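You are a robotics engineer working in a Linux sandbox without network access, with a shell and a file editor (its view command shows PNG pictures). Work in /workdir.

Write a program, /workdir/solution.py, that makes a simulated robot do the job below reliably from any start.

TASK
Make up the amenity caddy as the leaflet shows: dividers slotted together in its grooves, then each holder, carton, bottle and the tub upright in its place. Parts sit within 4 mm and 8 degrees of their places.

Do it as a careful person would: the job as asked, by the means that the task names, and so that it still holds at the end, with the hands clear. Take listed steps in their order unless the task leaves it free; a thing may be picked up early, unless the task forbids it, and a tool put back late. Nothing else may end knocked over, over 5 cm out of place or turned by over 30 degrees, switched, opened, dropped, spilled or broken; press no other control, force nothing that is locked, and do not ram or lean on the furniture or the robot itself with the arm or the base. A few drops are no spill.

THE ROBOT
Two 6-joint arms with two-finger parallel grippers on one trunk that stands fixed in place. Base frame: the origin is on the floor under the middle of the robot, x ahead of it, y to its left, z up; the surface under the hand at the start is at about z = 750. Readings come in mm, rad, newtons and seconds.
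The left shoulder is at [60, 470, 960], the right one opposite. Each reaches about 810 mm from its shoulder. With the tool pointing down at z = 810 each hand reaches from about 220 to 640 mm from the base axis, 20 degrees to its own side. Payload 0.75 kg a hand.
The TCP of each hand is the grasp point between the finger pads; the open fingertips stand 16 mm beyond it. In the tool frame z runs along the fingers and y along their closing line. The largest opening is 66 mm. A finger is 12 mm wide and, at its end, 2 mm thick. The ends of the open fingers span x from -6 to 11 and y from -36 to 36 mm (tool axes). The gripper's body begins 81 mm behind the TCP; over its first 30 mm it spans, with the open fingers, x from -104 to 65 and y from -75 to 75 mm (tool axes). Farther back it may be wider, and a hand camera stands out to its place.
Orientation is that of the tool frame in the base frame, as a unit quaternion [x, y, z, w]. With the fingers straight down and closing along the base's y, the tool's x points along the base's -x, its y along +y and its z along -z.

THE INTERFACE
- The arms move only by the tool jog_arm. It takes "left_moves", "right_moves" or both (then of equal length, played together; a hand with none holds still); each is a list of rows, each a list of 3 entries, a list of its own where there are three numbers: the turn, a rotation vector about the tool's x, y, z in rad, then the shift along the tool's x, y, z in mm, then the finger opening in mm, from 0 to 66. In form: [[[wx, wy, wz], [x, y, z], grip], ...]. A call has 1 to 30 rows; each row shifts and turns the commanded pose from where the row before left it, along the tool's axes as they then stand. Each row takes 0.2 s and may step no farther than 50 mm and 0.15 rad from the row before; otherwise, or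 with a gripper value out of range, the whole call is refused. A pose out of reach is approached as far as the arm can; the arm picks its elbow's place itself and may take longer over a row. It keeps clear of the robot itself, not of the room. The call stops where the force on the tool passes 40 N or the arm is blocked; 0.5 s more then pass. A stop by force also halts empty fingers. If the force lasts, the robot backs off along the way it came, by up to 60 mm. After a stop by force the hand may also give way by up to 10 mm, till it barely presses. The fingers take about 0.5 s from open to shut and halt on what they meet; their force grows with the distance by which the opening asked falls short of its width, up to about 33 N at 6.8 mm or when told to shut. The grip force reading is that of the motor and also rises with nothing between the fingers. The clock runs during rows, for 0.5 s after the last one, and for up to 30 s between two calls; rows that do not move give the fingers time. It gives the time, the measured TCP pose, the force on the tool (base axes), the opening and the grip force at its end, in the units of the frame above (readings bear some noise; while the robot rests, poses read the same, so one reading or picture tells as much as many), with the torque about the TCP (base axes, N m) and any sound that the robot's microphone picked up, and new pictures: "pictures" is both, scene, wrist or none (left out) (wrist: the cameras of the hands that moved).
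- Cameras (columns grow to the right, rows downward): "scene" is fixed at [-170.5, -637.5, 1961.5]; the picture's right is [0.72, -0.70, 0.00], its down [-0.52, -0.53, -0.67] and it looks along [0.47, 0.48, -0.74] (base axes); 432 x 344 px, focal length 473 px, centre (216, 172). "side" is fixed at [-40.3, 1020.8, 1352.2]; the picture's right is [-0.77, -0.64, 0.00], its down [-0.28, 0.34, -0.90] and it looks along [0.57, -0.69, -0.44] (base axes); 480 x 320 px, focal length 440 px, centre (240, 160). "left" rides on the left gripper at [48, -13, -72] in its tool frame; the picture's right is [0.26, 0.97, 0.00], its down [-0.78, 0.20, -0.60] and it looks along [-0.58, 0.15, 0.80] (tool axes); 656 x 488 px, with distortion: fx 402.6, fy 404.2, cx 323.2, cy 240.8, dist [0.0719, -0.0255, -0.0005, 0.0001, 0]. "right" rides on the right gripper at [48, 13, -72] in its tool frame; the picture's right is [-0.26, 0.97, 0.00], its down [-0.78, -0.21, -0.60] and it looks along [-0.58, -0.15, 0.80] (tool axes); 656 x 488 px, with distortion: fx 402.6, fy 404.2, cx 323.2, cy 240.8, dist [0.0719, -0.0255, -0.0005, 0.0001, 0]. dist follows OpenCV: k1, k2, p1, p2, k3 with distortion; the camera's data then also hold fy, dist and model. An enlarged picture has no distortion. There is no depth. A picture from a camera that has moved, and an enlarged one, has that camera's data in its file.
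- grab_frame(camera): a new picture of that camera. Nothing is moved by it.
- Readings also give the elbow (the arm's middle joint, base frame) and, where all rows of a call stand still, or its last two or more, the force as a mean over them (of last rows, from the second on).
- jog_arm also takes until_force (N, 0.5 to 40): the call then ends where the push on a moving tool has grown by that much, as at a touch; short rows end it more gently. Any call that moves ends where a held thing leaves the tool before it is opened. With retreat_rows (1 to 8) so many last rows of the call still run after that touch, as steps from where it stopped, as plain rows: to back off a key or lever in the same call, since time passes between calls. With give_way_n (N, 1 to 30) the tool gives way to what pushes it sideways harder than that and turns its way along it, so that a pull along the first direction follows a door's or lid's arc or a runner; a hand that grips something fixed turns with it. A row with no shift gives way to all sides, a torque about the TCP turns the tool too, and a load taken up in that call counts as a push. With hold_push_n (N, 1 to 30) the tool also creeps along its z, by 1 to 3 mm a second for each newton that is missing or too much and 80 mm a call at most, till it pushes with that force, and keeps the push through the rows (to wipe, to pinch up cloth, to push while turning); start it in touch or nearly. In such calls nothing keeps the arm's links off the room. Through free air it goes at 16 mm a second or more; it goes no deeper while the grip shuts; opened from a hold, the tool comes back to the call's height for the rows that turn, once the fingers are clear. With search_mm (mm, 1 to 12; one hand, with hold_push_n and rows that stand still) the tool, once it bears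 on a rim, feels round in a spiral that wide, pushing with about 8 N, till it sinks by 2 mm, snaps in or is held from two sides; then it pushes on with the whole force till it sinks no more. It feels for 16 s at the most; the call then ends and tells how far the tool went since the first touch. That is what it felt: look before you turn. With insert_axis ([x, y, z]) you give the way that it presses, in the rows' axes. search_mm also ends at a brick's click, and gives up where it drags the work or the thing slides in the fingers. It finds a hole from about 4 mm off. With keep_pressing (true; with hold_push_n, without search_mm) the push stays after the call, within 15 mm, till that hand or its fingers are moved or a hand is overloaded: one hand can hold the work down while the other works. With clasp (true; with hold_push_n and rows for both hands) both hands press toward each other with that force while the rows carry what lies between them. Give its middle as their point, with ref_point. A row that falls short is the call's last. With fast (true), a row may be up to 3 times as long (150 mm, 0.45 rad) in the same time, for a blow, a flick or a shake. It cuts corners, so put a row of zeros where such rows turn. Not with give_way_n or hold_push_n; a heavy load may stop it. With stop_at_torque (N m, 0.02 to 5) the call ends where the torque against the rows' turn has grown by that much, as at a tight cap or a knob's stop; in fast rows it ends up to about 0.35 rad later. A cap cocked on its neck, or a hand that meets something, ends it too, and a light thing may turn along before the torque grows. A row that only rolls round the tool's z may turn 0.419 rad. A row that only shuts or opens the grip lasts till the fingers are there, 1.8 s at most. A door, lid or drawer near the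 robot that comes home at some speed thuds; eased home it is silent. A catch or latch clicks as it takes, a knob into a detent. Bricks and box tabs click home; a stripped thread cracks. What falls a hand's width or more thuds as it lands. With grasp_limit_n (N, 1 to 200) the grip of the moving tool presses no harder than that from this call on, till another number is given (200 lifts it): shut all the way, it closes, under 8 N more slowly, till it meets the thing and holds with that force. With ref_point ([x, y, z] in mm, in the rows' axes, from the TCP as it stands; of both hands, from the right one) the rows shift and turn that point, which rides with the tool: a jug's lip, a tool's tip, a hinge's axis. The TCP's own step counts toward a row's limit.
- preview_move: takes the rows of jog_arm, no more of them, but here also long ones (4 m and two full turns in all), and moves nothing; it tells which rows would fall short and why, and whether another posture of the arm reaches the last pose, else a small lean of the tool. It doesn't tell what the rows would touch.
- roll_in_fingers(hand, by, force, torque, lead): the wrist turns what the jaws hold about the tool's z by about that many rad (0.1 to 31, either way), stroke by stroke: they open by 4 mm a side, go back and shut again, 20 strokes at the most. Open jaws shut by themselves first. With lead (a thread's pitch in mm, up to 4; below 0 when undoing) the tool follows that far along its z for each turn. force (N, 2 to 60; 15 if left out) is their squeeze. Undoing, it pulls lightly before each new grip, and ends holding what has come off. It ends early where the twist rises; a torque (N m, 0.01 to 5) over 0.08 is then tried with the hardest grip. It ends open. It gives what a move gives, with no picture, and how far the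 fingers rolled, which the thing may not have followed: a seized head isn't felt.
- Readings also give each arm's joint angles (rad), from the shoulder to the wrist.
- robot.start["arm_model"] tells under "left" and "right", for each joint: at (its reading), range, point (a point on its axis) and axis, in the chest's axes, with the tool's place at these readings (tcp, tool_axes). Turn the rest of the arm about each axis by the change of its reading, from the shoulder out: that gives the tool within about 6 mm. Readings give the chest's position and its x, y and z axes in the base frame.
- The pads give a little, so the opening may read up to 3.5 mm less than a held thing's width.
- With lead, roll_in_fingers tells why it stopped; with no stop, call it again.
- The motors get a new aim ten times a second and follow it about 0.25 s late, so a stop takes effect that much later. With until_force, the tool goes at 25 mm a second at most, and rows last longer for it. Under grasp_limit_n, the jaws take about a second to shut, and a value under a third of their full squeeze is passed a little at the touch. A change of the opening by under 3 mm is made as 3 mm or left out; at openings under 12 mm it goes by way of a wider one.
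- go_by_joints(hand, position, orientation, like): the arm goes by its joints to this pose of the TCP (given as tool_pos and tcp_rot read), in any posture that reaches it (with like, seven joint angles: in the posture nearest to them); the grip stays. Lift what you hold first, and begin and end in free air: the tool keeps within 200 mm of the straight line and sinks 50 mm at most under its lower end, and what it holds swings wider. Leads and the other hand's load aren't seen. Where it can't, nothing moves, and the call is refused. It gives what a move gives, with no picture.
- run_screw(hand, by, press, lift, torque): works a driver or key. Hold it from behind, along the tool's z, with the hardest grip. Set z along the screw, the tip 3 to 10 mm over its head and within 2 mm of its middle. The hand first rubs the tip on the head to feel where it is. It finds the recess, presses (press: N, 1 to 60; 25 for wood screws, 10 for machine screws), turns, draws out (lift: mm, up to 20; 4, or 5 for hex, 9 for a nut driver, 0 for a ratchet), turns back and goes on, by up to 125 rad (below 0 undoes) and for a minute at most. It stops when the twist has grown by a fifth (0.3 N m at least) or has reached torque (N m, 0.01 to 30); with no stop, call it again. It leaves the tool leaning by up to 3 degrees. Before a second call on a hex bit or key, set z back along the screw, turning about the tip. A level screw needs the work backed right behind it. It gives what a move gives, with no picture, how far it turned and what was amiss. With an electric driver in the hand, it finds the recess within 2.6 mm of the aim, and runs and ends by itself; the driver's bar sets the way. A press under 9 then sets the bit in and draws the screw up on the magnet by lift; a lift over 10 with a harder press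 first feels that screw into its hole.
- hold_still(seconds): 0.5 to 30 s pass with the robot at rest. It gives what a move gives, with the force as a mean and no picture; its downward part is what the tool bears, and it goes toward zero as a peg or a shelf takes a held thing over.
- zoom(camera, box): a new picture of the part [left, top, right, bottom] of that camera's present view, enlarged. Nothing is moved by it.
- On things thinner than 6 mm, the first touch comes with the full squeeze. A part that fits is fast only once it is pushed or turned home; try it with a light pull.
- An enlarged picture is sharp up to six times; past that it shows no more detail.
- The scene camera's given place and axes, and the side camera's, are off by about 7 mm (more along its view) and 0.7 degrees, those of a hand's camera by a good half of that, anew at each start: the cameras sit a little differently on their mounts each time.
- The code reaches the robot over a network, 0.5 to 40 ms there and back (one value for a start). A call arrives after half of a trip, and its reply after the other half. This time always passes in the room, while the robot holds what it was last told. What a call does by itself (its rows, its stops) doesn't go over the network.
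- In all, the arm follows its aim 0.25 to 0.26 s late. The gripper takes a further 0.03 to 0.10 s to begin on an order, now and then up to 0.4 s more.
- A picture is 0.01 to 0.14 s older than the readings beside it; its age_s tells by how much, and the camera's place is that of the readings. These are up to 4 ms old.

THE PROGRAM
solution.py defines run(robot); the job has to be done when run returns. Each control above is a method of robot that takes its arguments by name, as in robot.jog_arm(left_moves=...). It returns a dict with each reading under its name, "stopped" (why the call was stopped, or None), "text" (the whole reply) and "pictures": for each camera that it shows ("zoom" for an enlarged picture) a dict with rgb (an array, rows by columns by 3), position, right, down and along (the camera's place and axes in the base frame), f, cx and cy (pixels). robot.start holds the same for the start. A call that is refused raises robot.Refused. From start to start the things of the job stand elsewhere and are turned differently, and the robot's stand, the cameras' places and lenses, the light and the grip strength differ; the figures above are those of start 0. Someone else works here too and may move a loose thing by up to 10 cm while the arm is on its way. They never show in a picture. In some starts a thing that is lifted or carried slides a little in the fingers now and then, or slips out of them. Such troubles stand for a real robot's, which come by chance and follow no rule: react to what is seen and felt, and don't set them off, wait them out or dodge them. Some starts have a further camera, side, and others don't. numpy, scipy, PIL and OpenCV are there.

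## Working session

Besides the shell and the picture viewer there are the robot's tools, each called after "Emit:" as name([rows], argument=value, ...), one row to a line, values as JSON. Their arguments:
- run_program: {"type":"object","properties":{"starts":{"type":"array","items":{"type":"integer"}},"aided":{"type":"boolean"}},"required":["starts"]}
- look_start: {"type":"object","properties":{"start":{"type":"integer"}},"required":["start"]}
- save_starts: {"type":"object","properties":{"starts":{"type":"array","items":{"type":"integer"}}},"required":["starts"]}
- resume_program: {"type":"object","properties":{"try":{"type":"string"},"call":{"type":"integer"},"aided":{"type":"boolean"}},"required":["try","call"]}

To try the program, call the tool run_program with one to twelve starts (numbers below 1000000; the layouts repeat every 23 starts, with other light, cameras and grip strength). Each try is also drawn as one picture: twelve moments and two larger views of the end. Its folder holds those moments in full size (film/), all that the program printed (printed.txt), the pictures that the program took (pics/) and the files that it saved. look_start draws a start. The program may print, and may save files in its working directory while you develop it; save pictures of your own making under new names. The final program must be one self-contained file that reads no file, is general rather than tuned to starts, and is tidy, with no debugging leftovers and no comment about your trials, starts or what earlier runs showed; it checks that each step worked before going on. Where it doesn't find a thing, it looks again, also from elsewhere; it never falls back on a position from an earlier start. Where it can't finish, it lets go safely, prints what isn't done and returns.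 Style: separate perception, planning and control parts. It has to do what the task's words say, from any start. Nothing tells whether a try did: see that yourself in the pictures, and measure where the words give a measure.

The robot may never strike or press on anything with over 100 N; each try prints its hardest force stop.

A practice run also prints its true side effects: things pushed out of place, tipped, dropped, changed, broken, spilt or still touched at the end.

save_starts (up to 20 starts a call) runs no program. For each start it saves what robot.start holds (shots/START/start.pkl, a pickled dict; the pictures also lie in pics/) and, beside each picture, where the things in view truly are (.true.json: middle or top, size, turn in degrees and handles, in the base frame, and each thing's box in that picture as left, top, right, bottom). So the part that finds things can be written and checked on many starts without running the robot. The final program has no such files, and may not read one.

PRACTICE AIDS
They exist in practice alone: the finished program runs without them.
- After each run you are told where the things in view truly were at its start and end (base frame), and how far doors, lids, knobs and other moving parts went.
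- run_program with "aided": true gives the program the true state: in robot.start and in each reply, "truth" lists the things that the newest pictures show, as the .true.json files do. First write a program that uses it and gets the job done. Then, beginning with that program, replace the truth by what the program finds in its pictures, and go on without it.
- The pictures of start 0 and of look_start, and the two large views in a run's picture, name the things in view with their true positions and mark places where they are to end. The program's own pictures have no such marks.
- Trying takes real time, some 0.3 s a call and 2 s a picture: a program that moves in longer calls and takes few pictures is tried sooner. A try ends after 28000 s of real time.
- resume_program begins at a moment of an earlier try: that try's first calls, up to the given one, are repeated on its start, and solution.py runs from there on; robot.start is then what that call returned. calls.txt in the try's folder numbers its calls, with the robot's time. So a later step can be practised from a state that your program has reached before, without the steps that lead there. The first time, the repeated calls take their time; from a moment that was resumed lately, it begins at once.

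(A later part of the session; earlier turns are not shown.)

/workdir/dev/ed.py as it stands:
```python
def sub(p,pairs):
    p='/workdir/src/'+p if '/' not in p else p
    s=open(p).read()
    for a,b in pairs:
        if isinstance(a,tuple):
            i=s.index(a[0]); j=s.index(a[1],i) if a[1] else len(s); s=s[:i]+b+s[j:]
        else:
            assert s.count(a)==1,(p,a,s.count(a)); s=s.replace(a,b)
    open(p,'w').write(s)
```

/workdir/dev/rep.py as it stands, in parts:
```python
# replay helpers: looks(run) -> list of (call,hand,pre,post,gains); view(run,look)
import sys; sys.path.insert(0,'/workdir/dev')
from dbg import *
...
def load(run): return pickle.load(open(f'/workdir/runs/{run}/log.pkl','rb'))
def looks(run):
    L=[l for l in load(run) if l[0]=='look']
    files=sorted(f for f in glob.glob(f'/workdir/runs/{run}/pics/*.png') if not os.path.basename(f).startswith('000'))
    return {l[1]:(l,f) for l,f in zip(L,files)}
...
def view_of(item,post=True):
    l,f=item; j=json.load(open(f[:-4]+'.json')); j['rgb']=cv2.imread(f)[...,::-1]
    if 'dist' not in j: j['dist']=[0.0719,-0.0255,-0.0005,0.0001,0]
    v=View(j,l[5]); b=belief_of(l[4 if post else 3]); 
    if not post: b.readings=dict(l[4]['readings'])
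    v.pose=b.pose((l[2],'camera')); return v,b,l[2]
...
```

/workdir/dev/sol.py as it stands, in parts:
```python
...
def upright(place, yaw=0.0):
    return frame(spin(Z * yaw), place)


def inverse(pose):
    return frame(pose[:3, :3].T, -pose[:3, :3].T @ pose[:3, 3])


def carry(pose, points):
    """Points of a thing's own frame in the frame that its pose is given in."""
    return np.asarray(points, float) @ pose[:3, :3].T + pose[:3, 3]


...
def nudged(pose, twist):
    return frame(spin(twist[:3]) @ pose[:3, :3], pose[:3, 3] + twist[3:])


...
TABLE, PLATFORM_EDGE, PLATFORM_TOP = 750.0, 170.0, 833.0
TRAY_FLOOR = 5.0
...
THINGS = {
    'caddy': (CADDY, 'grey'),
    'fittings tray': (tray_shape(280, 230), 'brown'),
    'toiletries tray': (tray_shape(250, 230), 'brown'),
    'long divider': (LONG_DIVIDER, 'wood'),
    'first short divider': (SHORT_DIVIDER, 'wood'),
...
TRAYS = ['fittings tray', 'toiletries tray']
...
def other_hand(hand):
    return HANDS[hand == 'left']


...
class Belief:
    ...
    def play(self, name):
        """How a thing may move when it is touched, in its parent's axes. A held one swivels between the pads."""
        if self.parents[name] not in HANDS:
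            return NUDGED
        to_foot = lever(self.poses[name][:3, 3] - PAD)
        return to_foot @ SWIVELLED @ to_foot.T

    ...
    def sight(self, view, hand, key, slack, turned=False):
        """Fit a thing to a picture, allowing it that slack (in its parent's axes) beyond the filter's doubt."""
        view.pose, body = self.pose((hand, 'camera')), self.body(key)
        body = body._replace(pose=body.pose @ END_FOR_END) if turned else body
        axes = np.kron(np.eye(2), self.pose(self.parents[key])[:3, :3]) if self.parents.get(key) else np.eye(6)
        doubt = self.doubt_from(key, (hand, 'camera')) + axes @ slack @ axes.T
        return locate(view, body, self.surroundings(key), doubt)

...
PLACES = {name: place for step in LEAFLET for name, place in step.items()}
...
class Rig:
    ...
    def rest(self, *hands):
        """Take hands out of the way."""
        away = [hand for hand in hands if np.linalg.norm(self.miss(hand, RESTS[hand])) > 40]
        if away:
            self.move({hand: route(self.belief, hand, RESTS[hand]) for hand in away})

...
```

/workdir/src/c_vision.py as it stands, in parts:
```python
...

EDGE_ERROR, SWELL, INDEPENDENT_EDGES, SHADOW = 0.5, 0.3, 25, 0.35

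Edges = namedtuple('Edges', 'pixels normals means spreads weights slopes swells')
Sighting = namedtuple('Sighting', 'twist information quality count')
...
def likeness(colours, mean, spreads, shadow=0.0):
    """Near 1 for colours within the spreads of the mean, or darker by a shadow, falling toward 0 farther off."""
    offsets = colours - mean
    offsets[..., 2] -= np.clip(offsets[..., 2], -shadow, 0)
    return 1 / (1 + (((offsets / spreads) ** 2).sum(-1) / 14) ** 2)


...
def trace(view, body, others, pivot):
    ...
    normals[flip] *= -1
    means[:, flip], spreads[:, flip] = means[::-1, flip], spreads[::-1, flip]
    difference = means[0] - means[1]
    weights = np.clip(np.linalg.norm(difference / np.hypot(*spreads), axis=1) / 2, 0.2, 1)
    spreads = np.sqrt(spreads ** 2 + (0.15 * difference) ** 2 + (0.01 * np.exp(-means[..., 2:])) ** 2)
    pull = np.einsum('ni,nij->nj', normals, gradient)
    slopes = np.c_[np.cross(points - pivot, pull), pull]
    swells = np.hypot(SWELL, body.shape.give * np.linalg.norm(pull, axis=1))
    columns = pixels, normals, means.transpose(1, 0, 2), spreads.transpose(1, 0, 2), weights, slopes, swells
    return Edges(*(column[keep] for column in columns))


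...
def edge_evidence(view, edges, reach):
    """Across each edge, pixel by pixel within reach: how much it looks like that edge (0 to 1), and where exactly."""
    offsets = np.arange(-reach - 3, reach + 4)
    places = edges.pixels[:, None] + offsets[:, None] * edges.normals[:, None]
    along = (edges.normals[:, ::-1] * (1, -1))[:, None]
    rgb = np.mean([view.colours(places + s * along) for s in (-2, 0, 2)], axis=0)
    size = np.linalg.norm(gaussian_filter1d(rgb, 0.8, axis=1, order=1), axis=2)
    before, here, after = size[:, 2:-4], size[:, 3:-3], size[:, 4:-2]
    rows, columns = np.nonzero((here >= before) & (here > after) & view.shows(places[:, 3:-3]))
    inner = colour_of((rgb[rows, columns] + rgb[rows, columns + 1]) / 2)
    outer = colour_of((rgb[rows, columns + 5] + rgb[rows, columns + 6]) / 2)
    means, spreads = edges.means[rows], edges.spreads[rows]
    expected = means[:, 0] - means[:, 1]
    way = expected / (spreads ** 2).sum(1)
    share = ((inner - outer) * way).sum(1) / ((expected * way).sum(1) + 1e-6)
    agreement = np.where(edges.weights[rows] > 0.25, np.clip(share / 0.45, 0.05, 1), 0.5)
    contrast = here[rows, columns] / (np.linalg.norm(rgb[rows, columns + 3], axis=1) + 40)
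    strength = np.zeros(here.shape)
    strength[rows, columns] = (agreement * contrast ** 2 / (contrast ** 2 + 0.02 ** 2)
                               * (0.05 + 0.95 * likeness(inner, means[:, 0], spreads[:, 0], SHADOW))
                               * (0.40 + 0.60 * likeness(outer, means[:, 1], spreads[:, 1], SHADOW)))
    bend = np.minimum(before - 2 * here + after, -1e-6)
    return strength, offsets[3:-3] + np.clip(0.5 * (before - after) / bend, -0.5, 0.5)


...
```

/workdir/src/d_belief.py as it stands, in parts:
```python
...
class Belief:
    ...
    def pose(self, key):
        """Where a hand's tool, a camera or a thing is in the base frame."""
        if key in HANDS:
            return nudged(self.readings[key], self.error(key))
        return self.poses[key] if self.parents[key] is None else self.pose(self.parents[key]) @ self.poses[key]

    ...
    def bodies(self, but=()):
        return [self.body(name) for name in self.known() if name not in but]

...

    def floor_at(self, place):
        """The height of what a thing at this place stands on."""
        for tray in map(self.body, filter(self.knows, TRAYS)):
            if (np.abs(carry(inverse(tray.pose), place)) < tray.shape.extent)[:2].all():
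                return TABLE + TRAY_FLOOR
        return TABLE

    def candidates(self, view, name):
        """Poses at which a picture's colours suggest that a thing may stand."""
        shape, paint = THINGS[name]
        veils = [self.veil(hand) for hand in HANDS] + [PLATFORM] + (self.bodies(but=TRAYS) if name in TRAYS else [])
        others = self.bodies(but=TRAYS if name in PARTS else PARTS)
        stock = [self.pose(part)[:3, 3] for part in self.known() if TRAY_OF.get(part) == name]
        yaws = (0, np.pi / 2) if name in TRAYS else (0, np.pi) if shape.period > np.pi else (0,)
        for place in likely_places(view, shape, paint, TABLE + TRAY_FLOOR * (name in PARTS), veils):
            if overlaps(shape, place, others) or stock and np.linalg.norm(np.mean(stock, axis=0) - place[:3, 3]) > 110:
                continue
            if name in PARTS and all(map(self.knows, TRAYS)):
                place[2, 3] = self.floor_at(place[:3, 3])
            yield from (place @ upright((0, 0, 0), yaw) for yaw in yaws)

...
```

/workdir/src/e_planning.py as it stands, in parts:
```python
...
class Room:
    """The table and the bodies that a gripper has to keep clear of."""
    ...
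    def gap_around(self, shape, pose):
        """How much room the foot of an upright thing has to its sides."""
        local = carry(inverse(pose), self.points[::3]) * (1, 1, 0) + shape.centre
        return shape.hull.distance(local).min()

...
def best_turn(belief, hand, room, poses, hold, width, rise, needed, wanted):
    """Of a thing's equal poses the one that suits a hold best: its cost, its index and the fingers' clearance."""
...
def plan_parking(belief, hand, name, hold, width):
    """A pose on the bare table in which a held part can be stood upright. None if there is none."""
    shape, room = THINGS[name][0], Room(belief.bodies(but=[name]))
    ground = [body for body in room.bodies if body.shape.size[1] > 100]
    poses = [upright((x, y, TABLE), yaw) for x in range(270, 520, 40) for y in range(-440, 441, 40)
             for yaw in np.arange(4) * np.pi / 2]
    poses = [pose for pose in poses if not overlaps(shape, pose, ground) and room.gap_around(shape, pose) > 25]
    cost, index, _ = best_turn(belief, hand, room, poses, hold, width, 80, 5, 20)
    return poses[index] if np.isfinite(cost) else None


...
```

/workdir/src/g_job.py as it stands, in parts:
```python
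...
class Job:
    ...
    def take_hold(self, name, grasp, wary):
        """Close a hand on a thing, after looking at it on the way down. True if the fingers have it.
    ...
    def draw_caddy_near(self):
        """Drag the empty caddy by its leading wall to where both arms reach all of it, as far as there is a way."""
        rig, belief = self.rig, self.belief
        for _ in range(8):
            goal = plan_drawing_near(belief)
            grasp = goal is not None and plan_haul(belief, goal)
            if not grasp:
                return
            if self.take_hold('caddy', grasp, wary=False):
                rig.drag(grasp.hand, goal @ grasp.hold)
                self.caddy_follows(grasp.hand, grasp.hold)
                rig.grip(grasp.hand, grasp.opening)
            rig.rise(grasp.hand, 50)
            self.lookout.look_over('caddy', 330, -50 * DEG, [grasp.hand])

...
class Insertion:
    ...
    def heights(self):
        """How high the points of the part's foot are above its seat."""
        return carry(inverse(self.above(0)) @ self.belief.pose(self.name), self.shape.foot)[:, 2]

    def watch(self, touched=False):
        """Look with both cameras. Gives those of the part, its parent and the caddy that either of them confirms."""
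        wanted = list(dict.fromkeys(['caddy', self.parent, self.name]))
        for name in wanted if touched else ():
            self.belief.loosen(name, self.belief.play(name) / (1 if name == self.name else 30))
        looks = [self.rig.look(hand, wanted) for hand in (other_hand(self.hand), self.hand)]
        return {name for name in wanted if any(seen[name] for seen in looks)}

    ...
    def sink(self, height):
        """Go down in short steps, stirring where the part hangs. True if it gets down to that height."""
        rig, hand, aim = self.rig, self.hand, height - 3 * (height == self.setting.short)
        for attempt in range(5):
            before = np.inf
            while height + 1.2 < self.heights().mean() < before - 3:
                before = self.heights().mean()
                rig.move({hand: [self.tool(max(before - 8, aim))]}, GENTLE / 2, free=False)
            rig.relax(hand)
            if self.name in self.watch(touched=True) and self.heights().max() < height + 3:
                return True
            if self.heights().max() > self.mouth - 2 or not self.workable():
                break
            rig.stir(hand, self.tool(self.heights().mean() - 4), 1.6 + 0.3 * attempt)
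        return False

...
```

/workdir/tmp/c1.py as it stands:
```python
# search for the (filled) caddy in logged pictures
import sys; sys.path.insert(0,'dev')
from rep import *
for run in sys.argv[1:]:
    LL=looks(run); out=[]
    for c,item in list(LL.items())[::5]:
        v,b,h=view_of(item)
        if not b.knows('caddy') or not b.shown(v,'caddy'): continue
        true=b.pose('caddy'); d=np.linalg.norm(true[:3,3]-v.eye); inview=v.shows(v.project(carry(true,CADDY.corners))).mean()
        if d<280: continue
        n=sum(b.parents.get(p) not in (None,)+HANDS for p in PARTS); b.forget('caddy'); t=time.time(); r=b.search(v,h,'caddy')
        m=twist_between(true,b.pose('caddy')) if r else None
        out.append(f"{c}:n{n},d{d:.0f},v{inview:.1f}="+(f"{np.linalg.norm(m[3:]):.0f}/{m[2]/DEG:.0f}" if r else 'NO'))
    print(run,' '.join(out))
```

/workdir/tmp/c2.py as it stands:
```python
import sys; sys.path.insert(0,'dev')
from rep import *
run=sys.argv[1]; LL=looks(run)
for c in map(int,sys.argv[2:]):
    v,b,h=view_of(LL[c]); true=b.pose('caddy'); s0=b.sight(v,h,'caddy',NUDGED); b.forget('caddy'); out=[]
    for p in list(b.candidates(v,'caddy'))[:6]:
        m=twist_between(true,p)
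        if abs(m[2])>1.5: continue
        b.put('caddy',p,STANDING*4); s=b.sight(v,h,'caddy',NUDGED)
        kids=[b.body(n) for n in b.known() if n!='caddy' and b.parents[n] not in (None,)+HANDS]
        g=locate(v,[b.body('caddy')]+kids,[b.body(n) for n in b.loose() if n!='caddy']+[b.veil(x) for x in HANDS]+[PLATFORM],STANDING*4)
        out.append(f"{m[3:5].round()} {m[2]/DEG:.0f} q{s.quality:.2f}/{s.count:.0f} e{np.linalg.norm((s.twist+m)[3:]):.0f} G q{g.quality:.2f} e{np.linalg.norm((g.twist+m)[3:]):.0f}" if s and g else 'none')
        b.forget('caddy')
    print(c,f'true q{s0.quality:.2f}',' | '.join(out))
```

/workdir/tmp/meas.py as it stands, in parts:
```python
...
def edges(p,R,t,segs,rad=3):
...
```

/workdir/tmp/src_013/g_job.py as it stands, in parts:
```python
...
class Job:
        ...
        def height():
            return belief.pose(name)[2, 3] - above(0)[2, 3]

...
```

View /workdir/tmp/a.jpg

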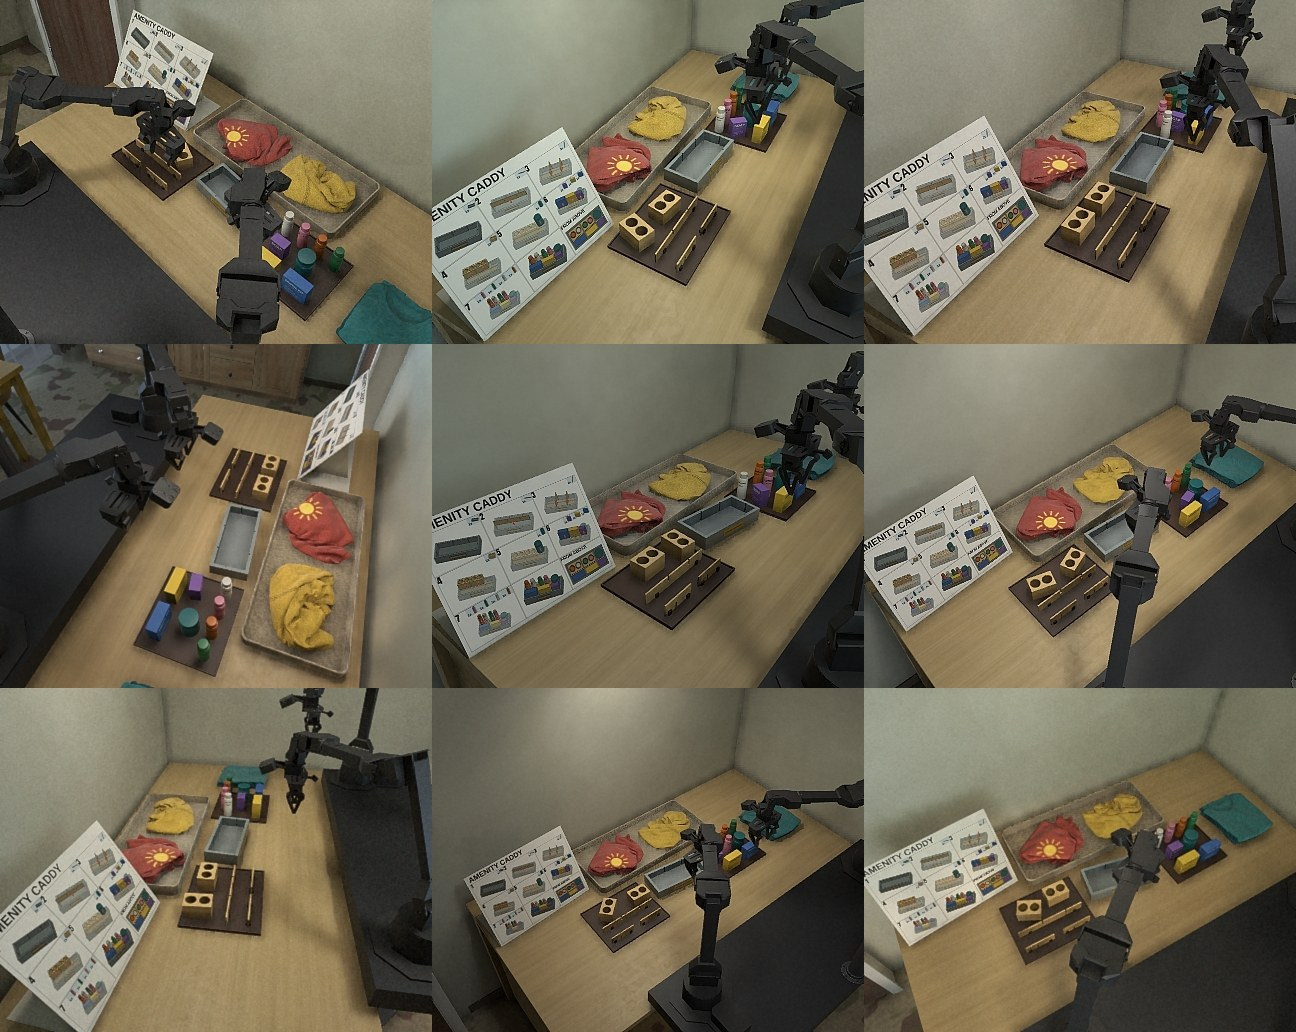

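```bash
cd /workdir && python3 - <<'E'
import sys; sys.path.insert(0,'/workdir/dev')
from ed import sub
sub('d_belief.py',[
(("    def floor_at(","    def candidates"),'''    def covers(self, names, place):
        """Whether a place on the table lies within the outline of one of these things."""
        return any((np.abs(carry(inverse(body.pose), place)) < body.shape.extent)[:2].all()
                   for body in map(self.body, filter(self.knows, names)))

'''),
("place[2, 3] = self.floor_at(place[:3, 3])","place[2, 3] = TABLE + TRAY_FLOOR * self.covers(TRAYS, place[:3, 3])"),
])
sub('e_planning.py',[
(('    """A pose on the bare table in which','    cost, index, _ = best_turn(belief, hand, room, poses, hold, width, 80, 5'),'''    """A pose on the strip of table in front of the trays in which a held part can be stood, or None."""
    shape, room = THINGS[name][0], Room(belief.bodies(but=[name]))
    poses = [upright((x, y, TABLE), yaw) for x in (240, 270, 300, 330) for y in range(-440, 441, 40)
             for yaw in np.arange(4) * np.pi / 2]
    poses = [pose for pose in poses
             if not belief.covers(TRAYS + ['caddy'], pose[:3, 3]) and room.gap_around(shape, pose) > 25]
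'''),
])
E
dev/seg.sh 016_start20 14 62 200 | grep -E "TEXT|##|FAIL|grip| C$"; dev/seg.sh 016_start12 16 55 160 | grep -vE " mv .*\] $"; dev/ins.sh 016_start3 575 660 130
```

```text
[14] ## draw_caddy_near
[14] ## take_hold caddy
[22] mv l [436.4 92. 788.4] miss [0.3 -1. 1.3] [-0.1 0.1 0.2] F [0.9 -1.6 3.1] C
[23] grip l 0 -> 9.8 31.5
[24] TEXT left hand out of reach, approached as far as the arm can: row 13 (row 13: the arm would meet the other arm; short by 4.0 mm and 0.0 rad)
[24] mv l [242.7 89.4 788. ] miss [64.7 2.8 1.1] [-0.1 -0.5 -0.4] F [11.3 -10.2 -5.3] C
[25] TEXT left hand out of reach, approached as far as the arm can: row 1 (row 1: the arm would meet the other arm; short by 11.0 mm and 0.035 rad)
[25] mv l [227.7 88.8 788. ] miss [79. 3.5 1.3] [-0.4 -0.7 -0.6] F [10.4 -9.8 -4.8] C
[26] TEXT left hand out of reach, approached as far as the arm can: row 1 (row 1: the arm would meet the other arm; short by 4.0 mm and 0.017 rad)
[27] grip l 32 -> 31.9 0.0
[28] TEXT left hand out of reach, approached as far as the arm can: row 1 (row 1: the arm would meet the other arm; short by 23.0 mm and 0.035 rad)
[28] ## inspect [359.9 94.7] 330 ['left']
[31] ## take_hold caddy
[37] mv l [307.5 92.9 788.3] miss [1.2 -0.3 0.8] [0.1 -0.3 -0. ] F [0.8 -1.6 3.6] C
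[38] grip l 0 -> 9.8 32.2
[39] mv l [241.7 92.5 788. ] miss [8.4 0.9 1.1] [0.2 -1. 0.5] F [10.4 -8.5 -6.2] C
[40] mv l [233.3 91.6 788. ] miss [9. 1.4 0.8] [0.2 -1. 0.5] F [10.8 -7.4 -4.6] C
[42] grip l 32 -> 31.9 0.0
[43] ## inspect [295.9 97. ] 330 ['left']
[45] ## take_hold caddy
[53] mv r [301.1 -23.3 788.9] miss [-0.4 0.6 1.3] [0.2 -0. -0. ] F [1.7 3.1 2.8] C
[54] grip r 0 -> 9.8 31.9
[55] mv r [297.8 -121. 788. ] miss [-2.8 3.7 1.5] [0.4 -0.1 0.5] F [5.2 13.3 -6. ] C
[56] mv r [300.6 -124.7 788. ] miss [-4.3 4.1 1.4] [0.4 0.3 0.6] F [2.5 11.4 -7. ] C
[58] grip r 32 -> 31.8 0.0
[59] ## inspect [291.8 0.5] 330 ['right']
[62] ## fill
[62] ## install long divider
[62] ## fetch long divider
[62] ## take_hold long divider
[16] look r caddy+80/434~7 fitr+94/74~3 fishdi+78/46 soap+97/46~3 condi+79/34
[16] ## draw_caddy_near
[16] ## take_hold caddy
[18] look l caddy+97/192~6
[20] look l caddy!23/148
[20] #FAILED take_hold
[21] ## inspect [577. 78.] 330 ['left']
[24] look l caddy!9/415 totr+91/54~19 lotio!30/29
[24] ## lose caddy
[24] ## lose lotion
[24] search lotio True [627.5 -227.7 755. ] -0 f0
[24] search caddy True [492.6 86.2 752.7] -98 f140
[24] ## take_hold caddy
[26] look l caddy+94/298~7 totr+100/79 soap!25/40
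[28] look l caddy+81/293
[30] mv l [440.3 94.2 790.6] miss [-0.9 0.3 -1.4] [-0.1 0. 0. ] F [0.5 -0.3 4.1] C
[31] grip l 0 -> 9.9 23.3
[32] mv l [257. 83.1 788. ] miss [4.4 1.8 1.2] [-0.1 -0.8 -0.1] F [6.3 -3.7 -7.2] C
[33] mv l [252.6 81.3 788. ] miss [8. 3.2 1.2] [-0. -1. 0.2] F [7.7 3.3 3.4] C
[35] grip l 32 -> 31.9 0.1
[36] ## inspect [314.3 88. ] 330 ['left']
[38] look l caddy+85/410~8 deki+82/79 shca+97/95~12 soap+83/64 condi+91/55
[38] ## take_hold caddy
[40] look r caddy+84/106~3 totr!9/90 shca+94/31 soap+96/19~2
[42] look r caddy+78/106
[46] mv r [319.6 -25.1 788.4] miss [0.8 -0.4 0.4] [0.1 -0.1 -0.1] F [1. 1.6 3.2] C
[47] grip r 0 -> 9.8 23.7
[48] mv r [313.1 -121. 788. ] miss [-2.5 6.3 0.8] [0.9 -0.2 0.1] F [4.4 15.3 -4. ] C
[49] mv r [315.6 -127.3 788. ] miss [-4.1 4.7 0.8] [0.7 0.1 0.4] F [2.7 12.4 -5. ] C
[51] grip r 32 -> 31.9 0.0
[52] ## inspect [307.7 -1.2] 330 ['right']
[55] look r right+98/59~2 caddy+81/400~4 fishdi+87/57 shca+92/39~2
[55] ## fill
[55] ## install long divider
[55] ## fetch long divider
[55] ## take_hold long divider
[576] rel condi caddy+condi+fiho [1.1 -5. 127.1] tilt [-2.8 -1.8] yaw 0.00 h 126.3..128.0
[577] r z888.9 [0.5 -1.1 -3.1] F [0.4 0.4 2.7] 
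[579] rel condi caddy+condi+fiho [-2.4 -0.1 43.5] tilt [0.3 0.4] yaw 0.00 h 43.4..43.6
[579] ## enter
[580] r z886. [2.5 0.6 1.8] F [-0.6 -1.3 -5.3] 
[581] r z886. [1.5 0.5 0.9] F [6.7 9.1 -1.2] 
[582] stir r 1.2 miss [1.2 -1.1 -2.8] F [4.4 7.2 -4. ]
[584] rel condi caddy+condi+fiho [-0.9 -1.3 32.9] tilt [0.4 0.5] yaw 0.00 h 32.7..33.1
[584] ## lower
[584] ## sink 0
[585] r z867. [-0.2 -1.4 -0.6] F [1.5 2.5 3. ] C
[586] r z858.3 [-0. -1. -0.3] F [1.3 1.9 2.9] C
[587] r z850. [0.6 -1.2 -1.8] F [0.3 1.9 3. ] C
[588] r z840.2 [0.8 -1. 1.3] F [-0.4 -0.4 8.8] C
[591] rel condi caddy+fiho [0. -0.7 -0.4] tilt [-0.3 -0.2] yaw 0.00 h -0.5..-0.3
[592] stir r 1.6 miss [1.3 0.1 3.9] F [5.4 8.1 1.8]
[595] rel condi caddy+fiho [0.6 -1.9 -0.6] tilt [-0.5 -0.5] yaw 0.00 h -0.8..-0.4
[596] stir r 1.9 miss [2.3 -0.1 4.3] F [5.5 9.7 0.1]
[599] rel condi caddy+fiho [0.4 -2.2 -0.6] tilt [-0.3 -0.6] yaw 0.00 h -0.8..-0.4
[600] stir r 2.2 miss [2. 0.6 4. ] F [4.1 6.5 2.3]
[603] rel condi caddy+fiho [1. -2.5 -0.5] tilt [-0.4 -0.5] yaw 0.00 h -0.7..-0.4
[604] stir r 2.5 miss [2. 0. 4.1] F [4.9 7.7 0.8]
[607] rel condi caddy+fiho [0.9 -2.3 -0.6] tilt [-0.5 -0.8] yaw 0.00 h -0.9..-0.4
[608] stir r 2.8 miss [2.1 0.2 4. ] F [5.7 7.8 0.7]
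[608] #FAILED sink
[608] #FAILED lower
[609] r z894.3 [1.7 -0.2 -2.7] F [-0.3 -0.6 -6.5] 
[609] ## plan
[610] l z952.3 [1. -2.3 2.5] F [0.5 -5.2 1.6] 
[611] r z962.2 [2.8 -0.3 -5. ] F [-5.2 -9. -3.3] 
[613] rel condi caddy+condi+fiho [-0.9 -3.9 116.3] tilt [0.5 0.8] yaw 0.00 h 116.0..116.5
[614] r z887.3 [2.2 0.1 3.9] F [1. 1.1 1.6] 
[616] rel condi caddy+condi+fiho [1.4 -1.9 51.7] tilt [-0.4 0.2] yaw 0.00 h 51.5..51.8
[616] ## enter
[617] r z884.2 [1.1 -0.5 0.8] F [0.5 1.8 3.9] 
[618] r z884.2 [0.5 -0.8 -0.4] F [2.2 2. 3.2] 
[619] stir r 1.2 miss [-0.6 -0.8 -0.2] F [0. 0.2 -3.7]
[621] rel condi caddy+condi+fiho [0.4 0.3 35.9] tilt [0.2 -0.1] yaw 0.00 h 35.8..35.9
[621] ## lower
[621] ## sink 0
[622] r z867.3 [0.4 -0.3 2.2] F [0.2 1.7 3.4] C
[623] r z861.4 [-0.4 -0. 2.3] F [1.3 1.1 3.3] C
[624] r z855.8 [0.4 0.1 1.1] F [-0.2 1.8 4.1] C
[625] r z848.8 [-0.3 -0. 1.6] F [2. 1.1 2.6] C
[626] r z842.5 [0.3 -0.4 2. ] F [1.3 2.7 3.4] C
[627] r z836.4 [0.6 0.1 4.3] F [-2.9 -3.7 5.1] C
[628] r z836.4 [0.5 0.3 4.3] F [-1.1 -0.9 4.8] C
[631] rel condi caddy+fiho [0.2 -0.3 1.2] tilt [-0.1 -0.4] yaw 0.00 h 1.1..1.3
[632] stir r 1.6 miss [0.4 -0.2 4. ] F [2.5 3.3 -2.5]
[633] r z836.4 [0.6 0.6 4.2] F [-6.2 -9.2 3. ] C
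[636] rel condi caddy+fiho [1.7 -0.7 1.2] tilt [-0.1 -0.6] yaw 0.00 h 1.0..1.4
[637] stir r 1.9 miss [0.4 -0.4 4.2] F [2.5 4.6 -2.5]
[638] r z836.4 [0.4 -0.1 4.3] F [-5.8 -8.7 5.5] C
[641] rel condi caddy+fiho [0.4 -0.7 1.2] tilt [-0.1 -0.4] yaw 0.00 h 1.1..1.3
[642] stir r 2.2 miss [0.4 -0.4 4. ] F [6.2 8.7 -0.9]
[645] rel condi caddy+fiho [0.5 -0.7 1. ] tilt [-0.3 -0.7] yaw 0.00 h 0.8..1.2
[646] stir r 2.5 miss [0.2 -0.2 4.3] F [5.5 8.6 -1.4]
[647] r z836.4 [-0.5 -0.7 3.8] F [-5.4 -8.7 0.9] C
[650] rel condi caddy+fiho [0.2 0.1 1. ] tilt [-0.1 -0.2] yaw 0.00 h 0.9..1.1
[651] stir r 2.8 miss [0.5 0.8 4.3] F [4.6 7.2 1.4]
[651] #FAILED sink
[651] #FAILED lower
[652] r z891.7 [-0.4 -0.9 -0.6] F [0.8 0.8 -6. ] 
[652] ## plan
[653] l z951.5 [-0.3 0.6 1.3] F [-0.1 3. -0.9] 
[654] r z959.8 [1.5 -0.6 0.8] F [-4.7 -9.5 -3.4] 
[656] rel condi caddy+condi+fiho [-1.1 -4.9 120.5] tilt [-0.2 0.2] yaw 0.00 h 120.4..120.6
[657] r z886.7 [0.2 0.3 3. ] F [0.8 1.8 2.7] 
[659] rel condi caddy+condi+fiho [0.8 -0.4 50.5] tilt [0.3 0.4] yaw 0.00 h 50.3..50.6
[659] ## enter
[660] r z884.1 [0.6 -1. -0.7] F [5.9 10.6 -2.1] 
```

```bash
cd /workdir && grep -E "^\[(58[34]|59[0145]|63[01]) " runs/016_start3/log.txt | grep look | cut -c1-220; python3 dev/rep.py 016_start3 590 591 630 631
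```

```text
[583 882s] look l caddy+92/148 fiho+73/66 condi+86/22 totr+90/92 lodi? fishdi? seshdi?90/12 seho+93/72 tub+68/39 deki+71/24 shca+96/26 soap? shamp+91/38 lotio+88/55
[584 882s] look r caddy+88/39 fiho+61/44 condi?41/58 lodi? fishdi? seshdi? seho?47/14 tub? deki+98/45 shca+100/31 soap?100/13
[590 889s] look l caddy+92/147 fiho+69/66 condi?59/10 totr+91/78 lodi? fishdi? seshdi?86/12 seho+93/72 tub+69/39 deki?55/10 shca+95/21 soap? shamp+79/38 lotio+92/42~3
[591 889s] look r caddy+79/29 fiho!28/54 condi!39/50 lodi? fishdi? seshdi? seho?100/10 tub? deki? shca+99/51 soap?100/12 shamp?42/48
[594 897s] look l caddy+93/147 fiho+69/66 condi?61/12 totr+91/77 lodi? fishdi? seshdi?87/12 seho+93/72 tub+68/39 deki?52/10 shca+95/21 soap? shamp+77/38 lotio+91/42~3
[595 897s] look r caddy+89/25 fiho!32/54 condi!35/49 lodi? fishdi? seshdi? seho?96/10 tub? deki? shca+100/48 soap?100/10
[630 956s] look l caddy+92/137 fiho+79/59 condi? lodi? fishdi? seshdi?81/11 seho+99/88 deki+93/21 shca+96/49 soap+95/33 shamp?
[631 956s] look r caddy+74/33~2 fiho!33/37 condi?46/50 lodi?6/9 fishdi? seshdi? seho+94/30 tub+74/24 deki+83/15 shca+98/54 soap+90/31
```

View /workdir/tmp/a.jpg

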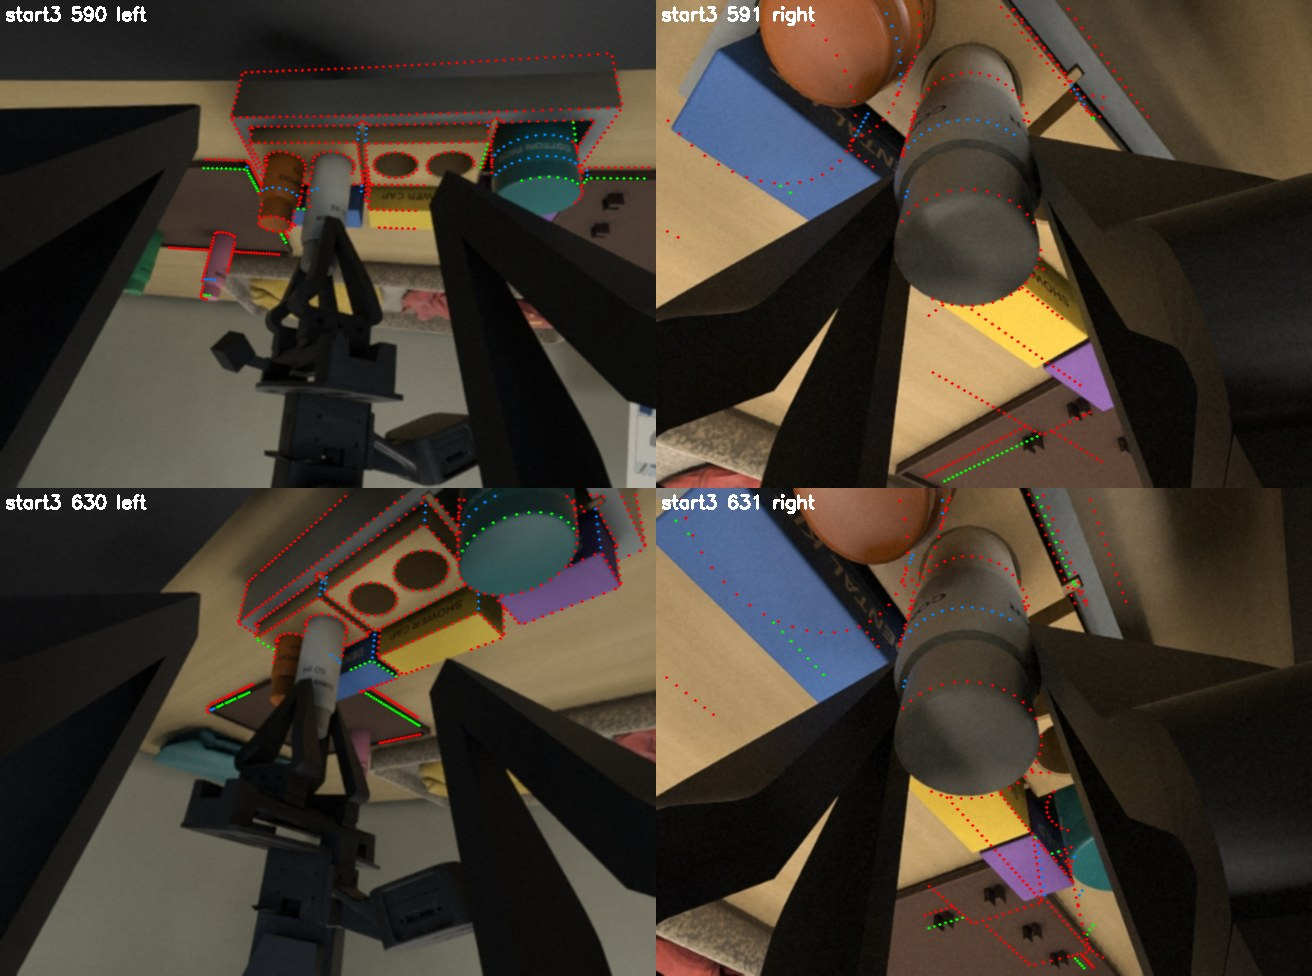

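```bash
cd /workdir && ls runs/016_start3/pics/*.png | wc -l; ls runs/016_start3/pics/*.png | head -8; ls runs/016_start3/pics/*.png | tail -3; python3 - <<'E'
import sys; sys.path.insert(0,'/workdir/dev')
from rep import *
L=[l for l in load('016_start3') if l[0]=='look']; print(len(L))
LL=looks('016_start3')
for c,(l,f) in LL.items():
    j=json.load(open(f[:-4]+'.json')); d=np.linalg.norm(np.array(j['position'])-(l[3]['readings'][l[2]]@l[3]['poses'][l[2],'camera'])[:3,3])
    if d>15: print(c,f,l[2],d); break
E
```

```text
308
runs/016_start3/pics/000_left.png
runs/016_start3/pics/000_right.png
runs/016_start3/pics/000_scene.png
runs/016_start3/pics/000_side.png
runs/016_start3/pics/004_left.png
runs/016_start3/pics/007_left.png
runs/016_start3/pics/009_left.png
runs/016_start3/pics/013_right.png
runs/016_start3/pics/992_left.png
runs/016_start3/pics/995_right.png
runs/016_start3/pics/997_right.png
304
82 /workdir/runs/016_start3/pics/1004_right.png right 225.84590155282976
```

```bash
cd /workdir && sed -i "s/files=sorted(f for f in glob.glob(f'\/workdir\/runs\/{run}\/pics\/\*.png') if not os.path.basename(f).startswith('000'))/files=sorted((f for f in glob.glob(f'\/workdir\/runs\/{run}\/pics\/*.png') if not os.path.basename(f).startswith('000')),key=lambda f:int(os.path.basename(f).split('_')[0]))/" dev/rep.py; python3 dev/rep.py 016_start3 590:200,100,420,264 591 630:200,60,420,224 631
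```

```text
(no output)
```

View /workdir/tmp/a.jpg

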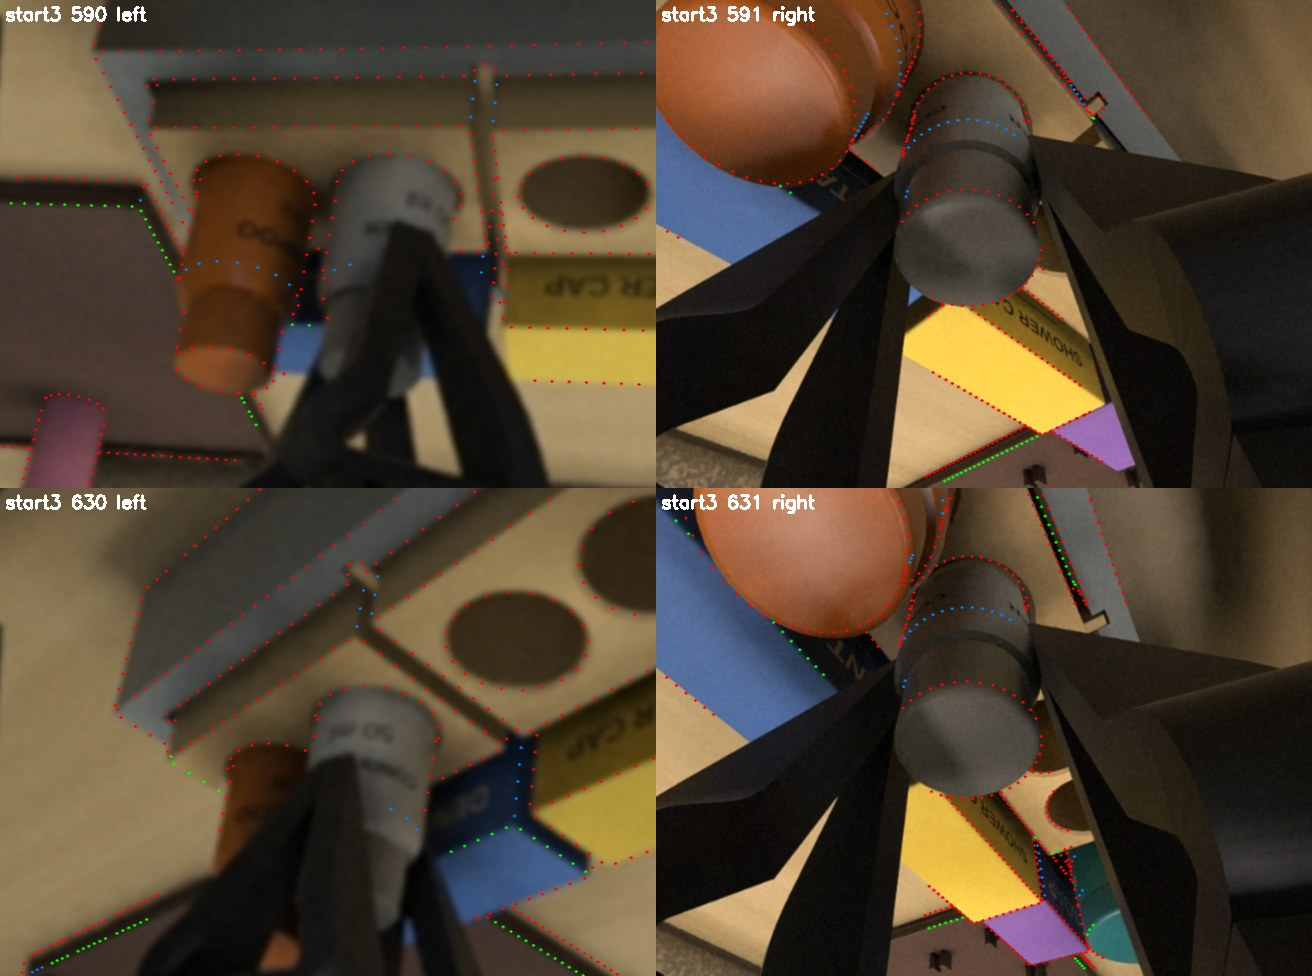

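```bash
cd /workdir && cat > tmp/q1.py <<'E'
# fit quality at the logged (post) poses, by thing and near/far, and at displaced poses: q1.py RUN...
import sys; sys.path.insert(0,'dev')
from rep import *
from collections import defaultdict
Q=defaultdict(list); W=defaultdict(list); rng=np.random.default_rng(0)
for run in sys.argv[1:]:
    for c,item in list(looks(run).items())[::2 if 0 else 1]:
        v,b,h=view_of(item); n=b.load(h)
        if not n: continue
        for k in dict.fromkeys([n,PLACES[n][0]]):
            s=b.sight(v,h,k,b.play(k)/4)
            if s and s.count>=14: Q[k].append(s.quality)
        b.poses[n]=nudged(b.poses[n],np.r_[0,0.3*rng.choice([-1,1]),0,15*rng.choice([-1,1]),0,0]); s=b.sight(v,h,n,b.play(n)/4)
        if s and s.count>=14: W[n].append(s.quality)
for k in Q: print(f"{k[:14]:14} n{len(Q[k])} q10 {np.percentile(Q[k],10):.2f} med {np.median(Q[k]):.2f}",f"| wrong q90 {np.percentile(W[k],90):.2f}" if W[k] else '')
E
export OMP_NUM_THREADS=1; ./build.sh; python3 tmp/q1.py 016_start3 015_start103 015_start106 > tmp/q_a.txt &
sleep 3; python3 - <<'E'
import sys; sys.path.insert(0,'/workdir/dev')
from ed import sub
sub('c_vision.py',[
("'pixels normals means spreads weights slopes swells'","'pixels normals means spreads shadows weights slopes swells'"),
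("    columns = pixels, normals, means.transpose(1, 0, 2), spreads.transpose(1, 0, 2), weights, slopes, swells\n",
 "    shadows = np.interp(distance, (150, 260), (HAND_SHADOW, SHADOW))\n    columns = pixels, normals, means.transpose(1, 0, 2), spreads.transpose(1, 0, 2), shadows, weights, slopes, swells\n"),
("means, spreads = edges.means[rows], edges.spreads[rows]","means, spreads, shadows = edges.means[rows], edges.spreads[rows], edges.shadows[rows]"),
("likeness(inner, means[:, 0], spreads[:, 0], SHADOW)","likeness(inner, means[:, 0], spreads[:, 0], shadows)"),
("likeness(outer, means[:, 1], spreads[:, 1], SHADOW)","likeness(outer, means[:, 1], spreads[:, 1], shadows)"),
("EDGE_ERROR, SWELL, INDEPENDENT_EDGES, SHADOW = 0.5, 0.3, 25, 0.35","EDGE_ERROR, SWELL, INDEPENDENT_EDGES = 0.5, 0.3, 25\nSHADOW, HAND_SHADOW = 0.35, 0.95"),
])
E
./build.sh; python3 tmp/q1.py 016_start3 015_start103 015_start106 > tmp/q_b.txt; wait; paste tmp/q_a.txt <(cut -c15- tmp/q_b.txt)
```

```text
long divider   n14 q10 0.55 med 0.67 | wrong q90 0.62	 n14 q10 0.58 med 0.68 | wrong q90 0.67
caddy          n104 q10 0.60 med 0.81 	 n104 q10 0.63 med 0.82 
first short di n16 q10 0.53 med 0.70 | wrong q90 0.62	 n16 q10 0.56 med 0.72 | wrong q90 0.64
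second short d n15 q10 0.56 med 0.61 | wrong q90 0.58	 n15 q10 0.57 med 0.70 | wrong q90 0.60
first holder   n63 q10 0.31 med 0.63 | wrong q90 0.29	 n63 q10 0.40 med 0.68 | wrong q90 0.30
second holder  n48 q10 0.42 med 0.63 | wrong q90 0.27	 n48 q10 0.49 med 0.73 | wrong q90 0.27
tub            n12 q10 0.55 med 0.72 | wrong q90 0.43	 n12 q10 0.57 med 0.72 | wrong q90 0.47
soap           n12 q10 0.72 med 0.80 | wrong q90 0.26	 n12 q10 0.75 med 0.83 | wrong q90 0.29
shower cap     n12 q10 0.72 med 0.78 | wrong q90 0.39	 n12 q10 0.82 med 0.85 | wrong q90 0.38
dental kit     n12 q10 0.78 med 0.89 | wrong q90 0.42	 n12 q10 0.88 med 0.96 | wrong q90 0.56
shampoo        n12 q10 0.64 med 0.76 | wrong q90 0.38	 n12 q10 0.67 med 0.77 | wrong q90 0.42
conditioner    n45 q10 0.38 med 0.48 | wrong q90 0.43	 n45 q10 0.55 med 0.65 | wrong q90 0.59
shower gel     n20 q10 0.26 med 0.61 | wrong q90 0.40	 n20 q10 0.47 med 0.63 | wrong q90 0.45
lotion         n22 q10 0.52 med 0.78 | wrong q90 0.52	 n22 q10 0.66 med 0.79 | wrong q90 0.64
```

```bash
cd /workdir && python3 - <<'E'
import sys; sys.path.insert(0,'/workdir/dev')
from ed import sub
sub('g_job.py',[
("            if self.name in self.watch(touched=True) and self.heights().max() < height + 3:\n                return True\n",
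 "            seen = self.name in self.watch(touched=True)\n            if self.heights().max() < height + 3 and (seen or attempt > 0):\n                return True\n"),
('''        """Go down in short steps, stirring where the part hangs. True if it gets down to that height."""''',
 '''        """Go down in short steps, stirring where the part hangs or is hidden. True if it gets down to that height."""'''),
("            if self.take_hold('caddy', grasp, wary=False):","            rig.rest(other_hand(grasp.hand))\n            if self.take_hold('caddy', grasp, wary=False):"),
])
E
./build.sh dev/log.py; dev/ins.sh 016_start3 790 830 120 | grep -E "rel|#"; dev/seg.sh 016_start3 915 950 170 | grep -vE " mv .*\] $"; OMP_NUM_THREADS=1 python3 tmp/c2.py 016_start3 $(grep -A3 -E "## inspect" runs/016_start3/log.txt | grep look | tail -4 | sed -E 's/^\[([0-9]+) .*/\1/')
```

```text
[793] ## plan
[797] rel shge caddy+seho+shge [8.2 -10.9 115.9] tilt [-5.2 -4.5] yaw 0.00 h 114.0..117.7
[800] rel shge caddy+seho+shge [-7.7 -0.3 48.4] tilt [0.6 2.4] yaw 0.00 h 47.8..49.1
[800] ## enter
[805] rel shge caddy+seho+shge [1.1 0.5 35.4] tilt [-0.3 -1.4] yaw 0.00 h 35.0..35.7
[805] ## lower
[805] ## sink 0
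[813] rel shge caddy+seho [0.6 -1.3 -0.6] tilt [0.5 0.4] yaw 0.00 h -0.7..-0.4
[817] rel shge caddy+seho [-0.1 -1.1 -0.7] tilt [-0.5 -0.4] yaw 0.00 h -0.9..-0.5
[821] rel shge caddy+seho [0.7 -1.9 -0.5] tilt [-0.8 -0.5] yaw 0.00 h -0.8..-0.3
[825] rel shge caddy+seho [0.6 -1.8 -0.5] tilt [-0.4 -0.5] yaw 0.00 h -0.7..-0.4
[829] rel shge caddy+seho [-0.1 -1.6 -0.4] tilt [-0.5 -0.2] yaw 0.00 h -0.6..-0.3
[830] #FAILED sink
[830] #FAILED lower
[915] look l caddy+91/110 seho+80/62 fitr+100/53 totr+88/26 seshdi+83/24 fiho+88/27 tub+71/51 shca+74/22 soap+98/14 condi+84/29 shge+73/22
[916] look r caddy+100/26 seho+75/26 lotio+59/49~5 fitr+97/77 tub+97/25 shca+97/25
[916] rel lotio caddy+lotio+seho [-4.5 0.5 1.2] tilt [1.3 2.2] yaw 0.00 sd [0.42, 0.75, 0.57] h 0.5..1.9
[916] ## release
[917] grip r 41.31875087453474 -> 41.4 0.0
[919] look l caddy+92/112 seho+84/60 lotio+91/40~3 fitr+100/53 totr+91/46 seshdi+85/24 fiho+92/27 tub+72/51 shca+77/31 soap+99/14 condi+85/29 shge+75/39
[920] look r caddy+73/33 seho+60/26 lotio+70/58 fitr+96/113~4 tub+65/53 soap+96/35
[920] rel lotio caddy+lotio+seho [-2.7 -0.5 -0.4] tilt [0.2 1.6] yaw 0.00 sd [0.4, 0.44, 0.31] h -0.8..0.1
[920] ## missing_from_caddy ['long divider', 'first short divider', 'second short divider', 'first holder', 'second holder', 'tub', 'soap', 'shower cap', 'dental kit', 's
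[920] ## inspect [308.9 -12.6] 330 ['left']
[923] look l caddy+87/162~4 totr+99/155~2 seshdi+69/29 fiho+83/42 seho+89/66 tub+73/71 deki+94/45 shca+87/49 soap+92/29 shamp+89/33 condi+84/41 shge+64/39 lotio+80/38
[923] ## inspect [308.6 -12.3] 330 ['right']
[926] look r caddy+80/176~11 fitr+96/168~3 fishdi+80/16 fiho+81/59 seho+87/64 tub+68/43 deki+89/30 shca+93/43 soap+92/30 shamp+71/39 condi+61/38 shge+70/38 lotio+83/40
[926] ## inspect [308.5 -12.5] 330 ['left']
[929] look l caddy+79/152~8 fitr+95/46 totr+98/61 fishdi+78/20 seshdi+84/15 fiho+82/44 seho+91/56 tub+60/36 deki+90/39 shca+85/30 soap+90/25 shamp+89/23 condi+85/41 shge+
[929] ## inspect [308.6 -12.3] 330 ['right']
[932] look r caddy+93/183~7 totr+97/67 seshdi+89/37 fiho+78/61 seho+93/61 tub+55/41 deki+89/35 shca+96/37 soap+89/30 condi+78/37 shge+59/40 lotio+85/41
[932] ## push_caddy_back [526.4 -14.2]
[932] ## shove right
[934] look r caddy+91/174~3 totr+95/17 fiho+84/43 seho+76/71 deki+96/15 condi+83/31 shge+61/70 lotio+80/56
[937] mv r [372.9 -14.2 796.2] miss [-19.1 9.1 -2.7] [-0.4 1.6 1.6] F [-17.3 -10.6 4.9] C
[938] mv r [386.4 -20.6 796.2] miss [-19.1 12.2 -1.8] [0.1 1.3 2.4] F [-18. -9.5 3.3] C
[941] look r caddy+91/118~2 fiho+82/28~3 shge+70/28 lotio+67/27
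[941] ## shove right
[943] mv r [450.1 -14.2 795.4] miss [-19.6 11.7 -9. ] [-0.2 1.6 1. ] F [-18.1 -11.7 2.2] C
[944] mv r [463. -21.9 795.4] miss [-17.8 11.1 -4.8] [0.1 1.5 1.2] F [-9.7 3. -4.3] C
[947] look r caddy+94/119~3 fiho+93/34 seho+92/72 shge+77/32 lotio+84/26
[947] ## let_goTraceback (most recent call last):
  File "/workdir/tmp/c2.py", line 11, in <module>
    g=locate(v,[b.body('caddy')]+kids,[b.body(n) for n in b.loose() if n!='caddy']+[b.veil(x) for x in HANDS]+[PLATFORM],STANDING*4)
  File "/workdir/dev/sol.py", line 659, in locate
    for sighting, doubt in fits(view, body, others, covariance, np.zeros(6), covariance, 3):
                           ~~~~^^^^^^^^^^^^^^^^^^^^^^^^^^^^^^^^^^^^^^^^^^^^^^^^^^^^^^^^^^^^
  File "/workdir/dev/sol.py", line 637, in fits
    body = body._replace(pose=nudged(body.pose, start))
           ^^^^^^^^^^^^^
AttributeError: 'list' object has no attribute '_replace'
```

```bash
cd /workdir && sed -i 's/\[::5\]/[int(os.environ.get("FROM",0))::int(os.environ.get("STEP",5))]/' tmp/c1.py && FROM=-7 STEP=1 OMP_NUM_THREADS=1 python3 tmp/c1.py 016_start3
```

```text
016_start3 923:n13,d354,v0.9=NO 926:n13,d358,v0.9=NO 929:n13,d347,v1.0=NO 932:n13,d357,v1.0=NO
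```

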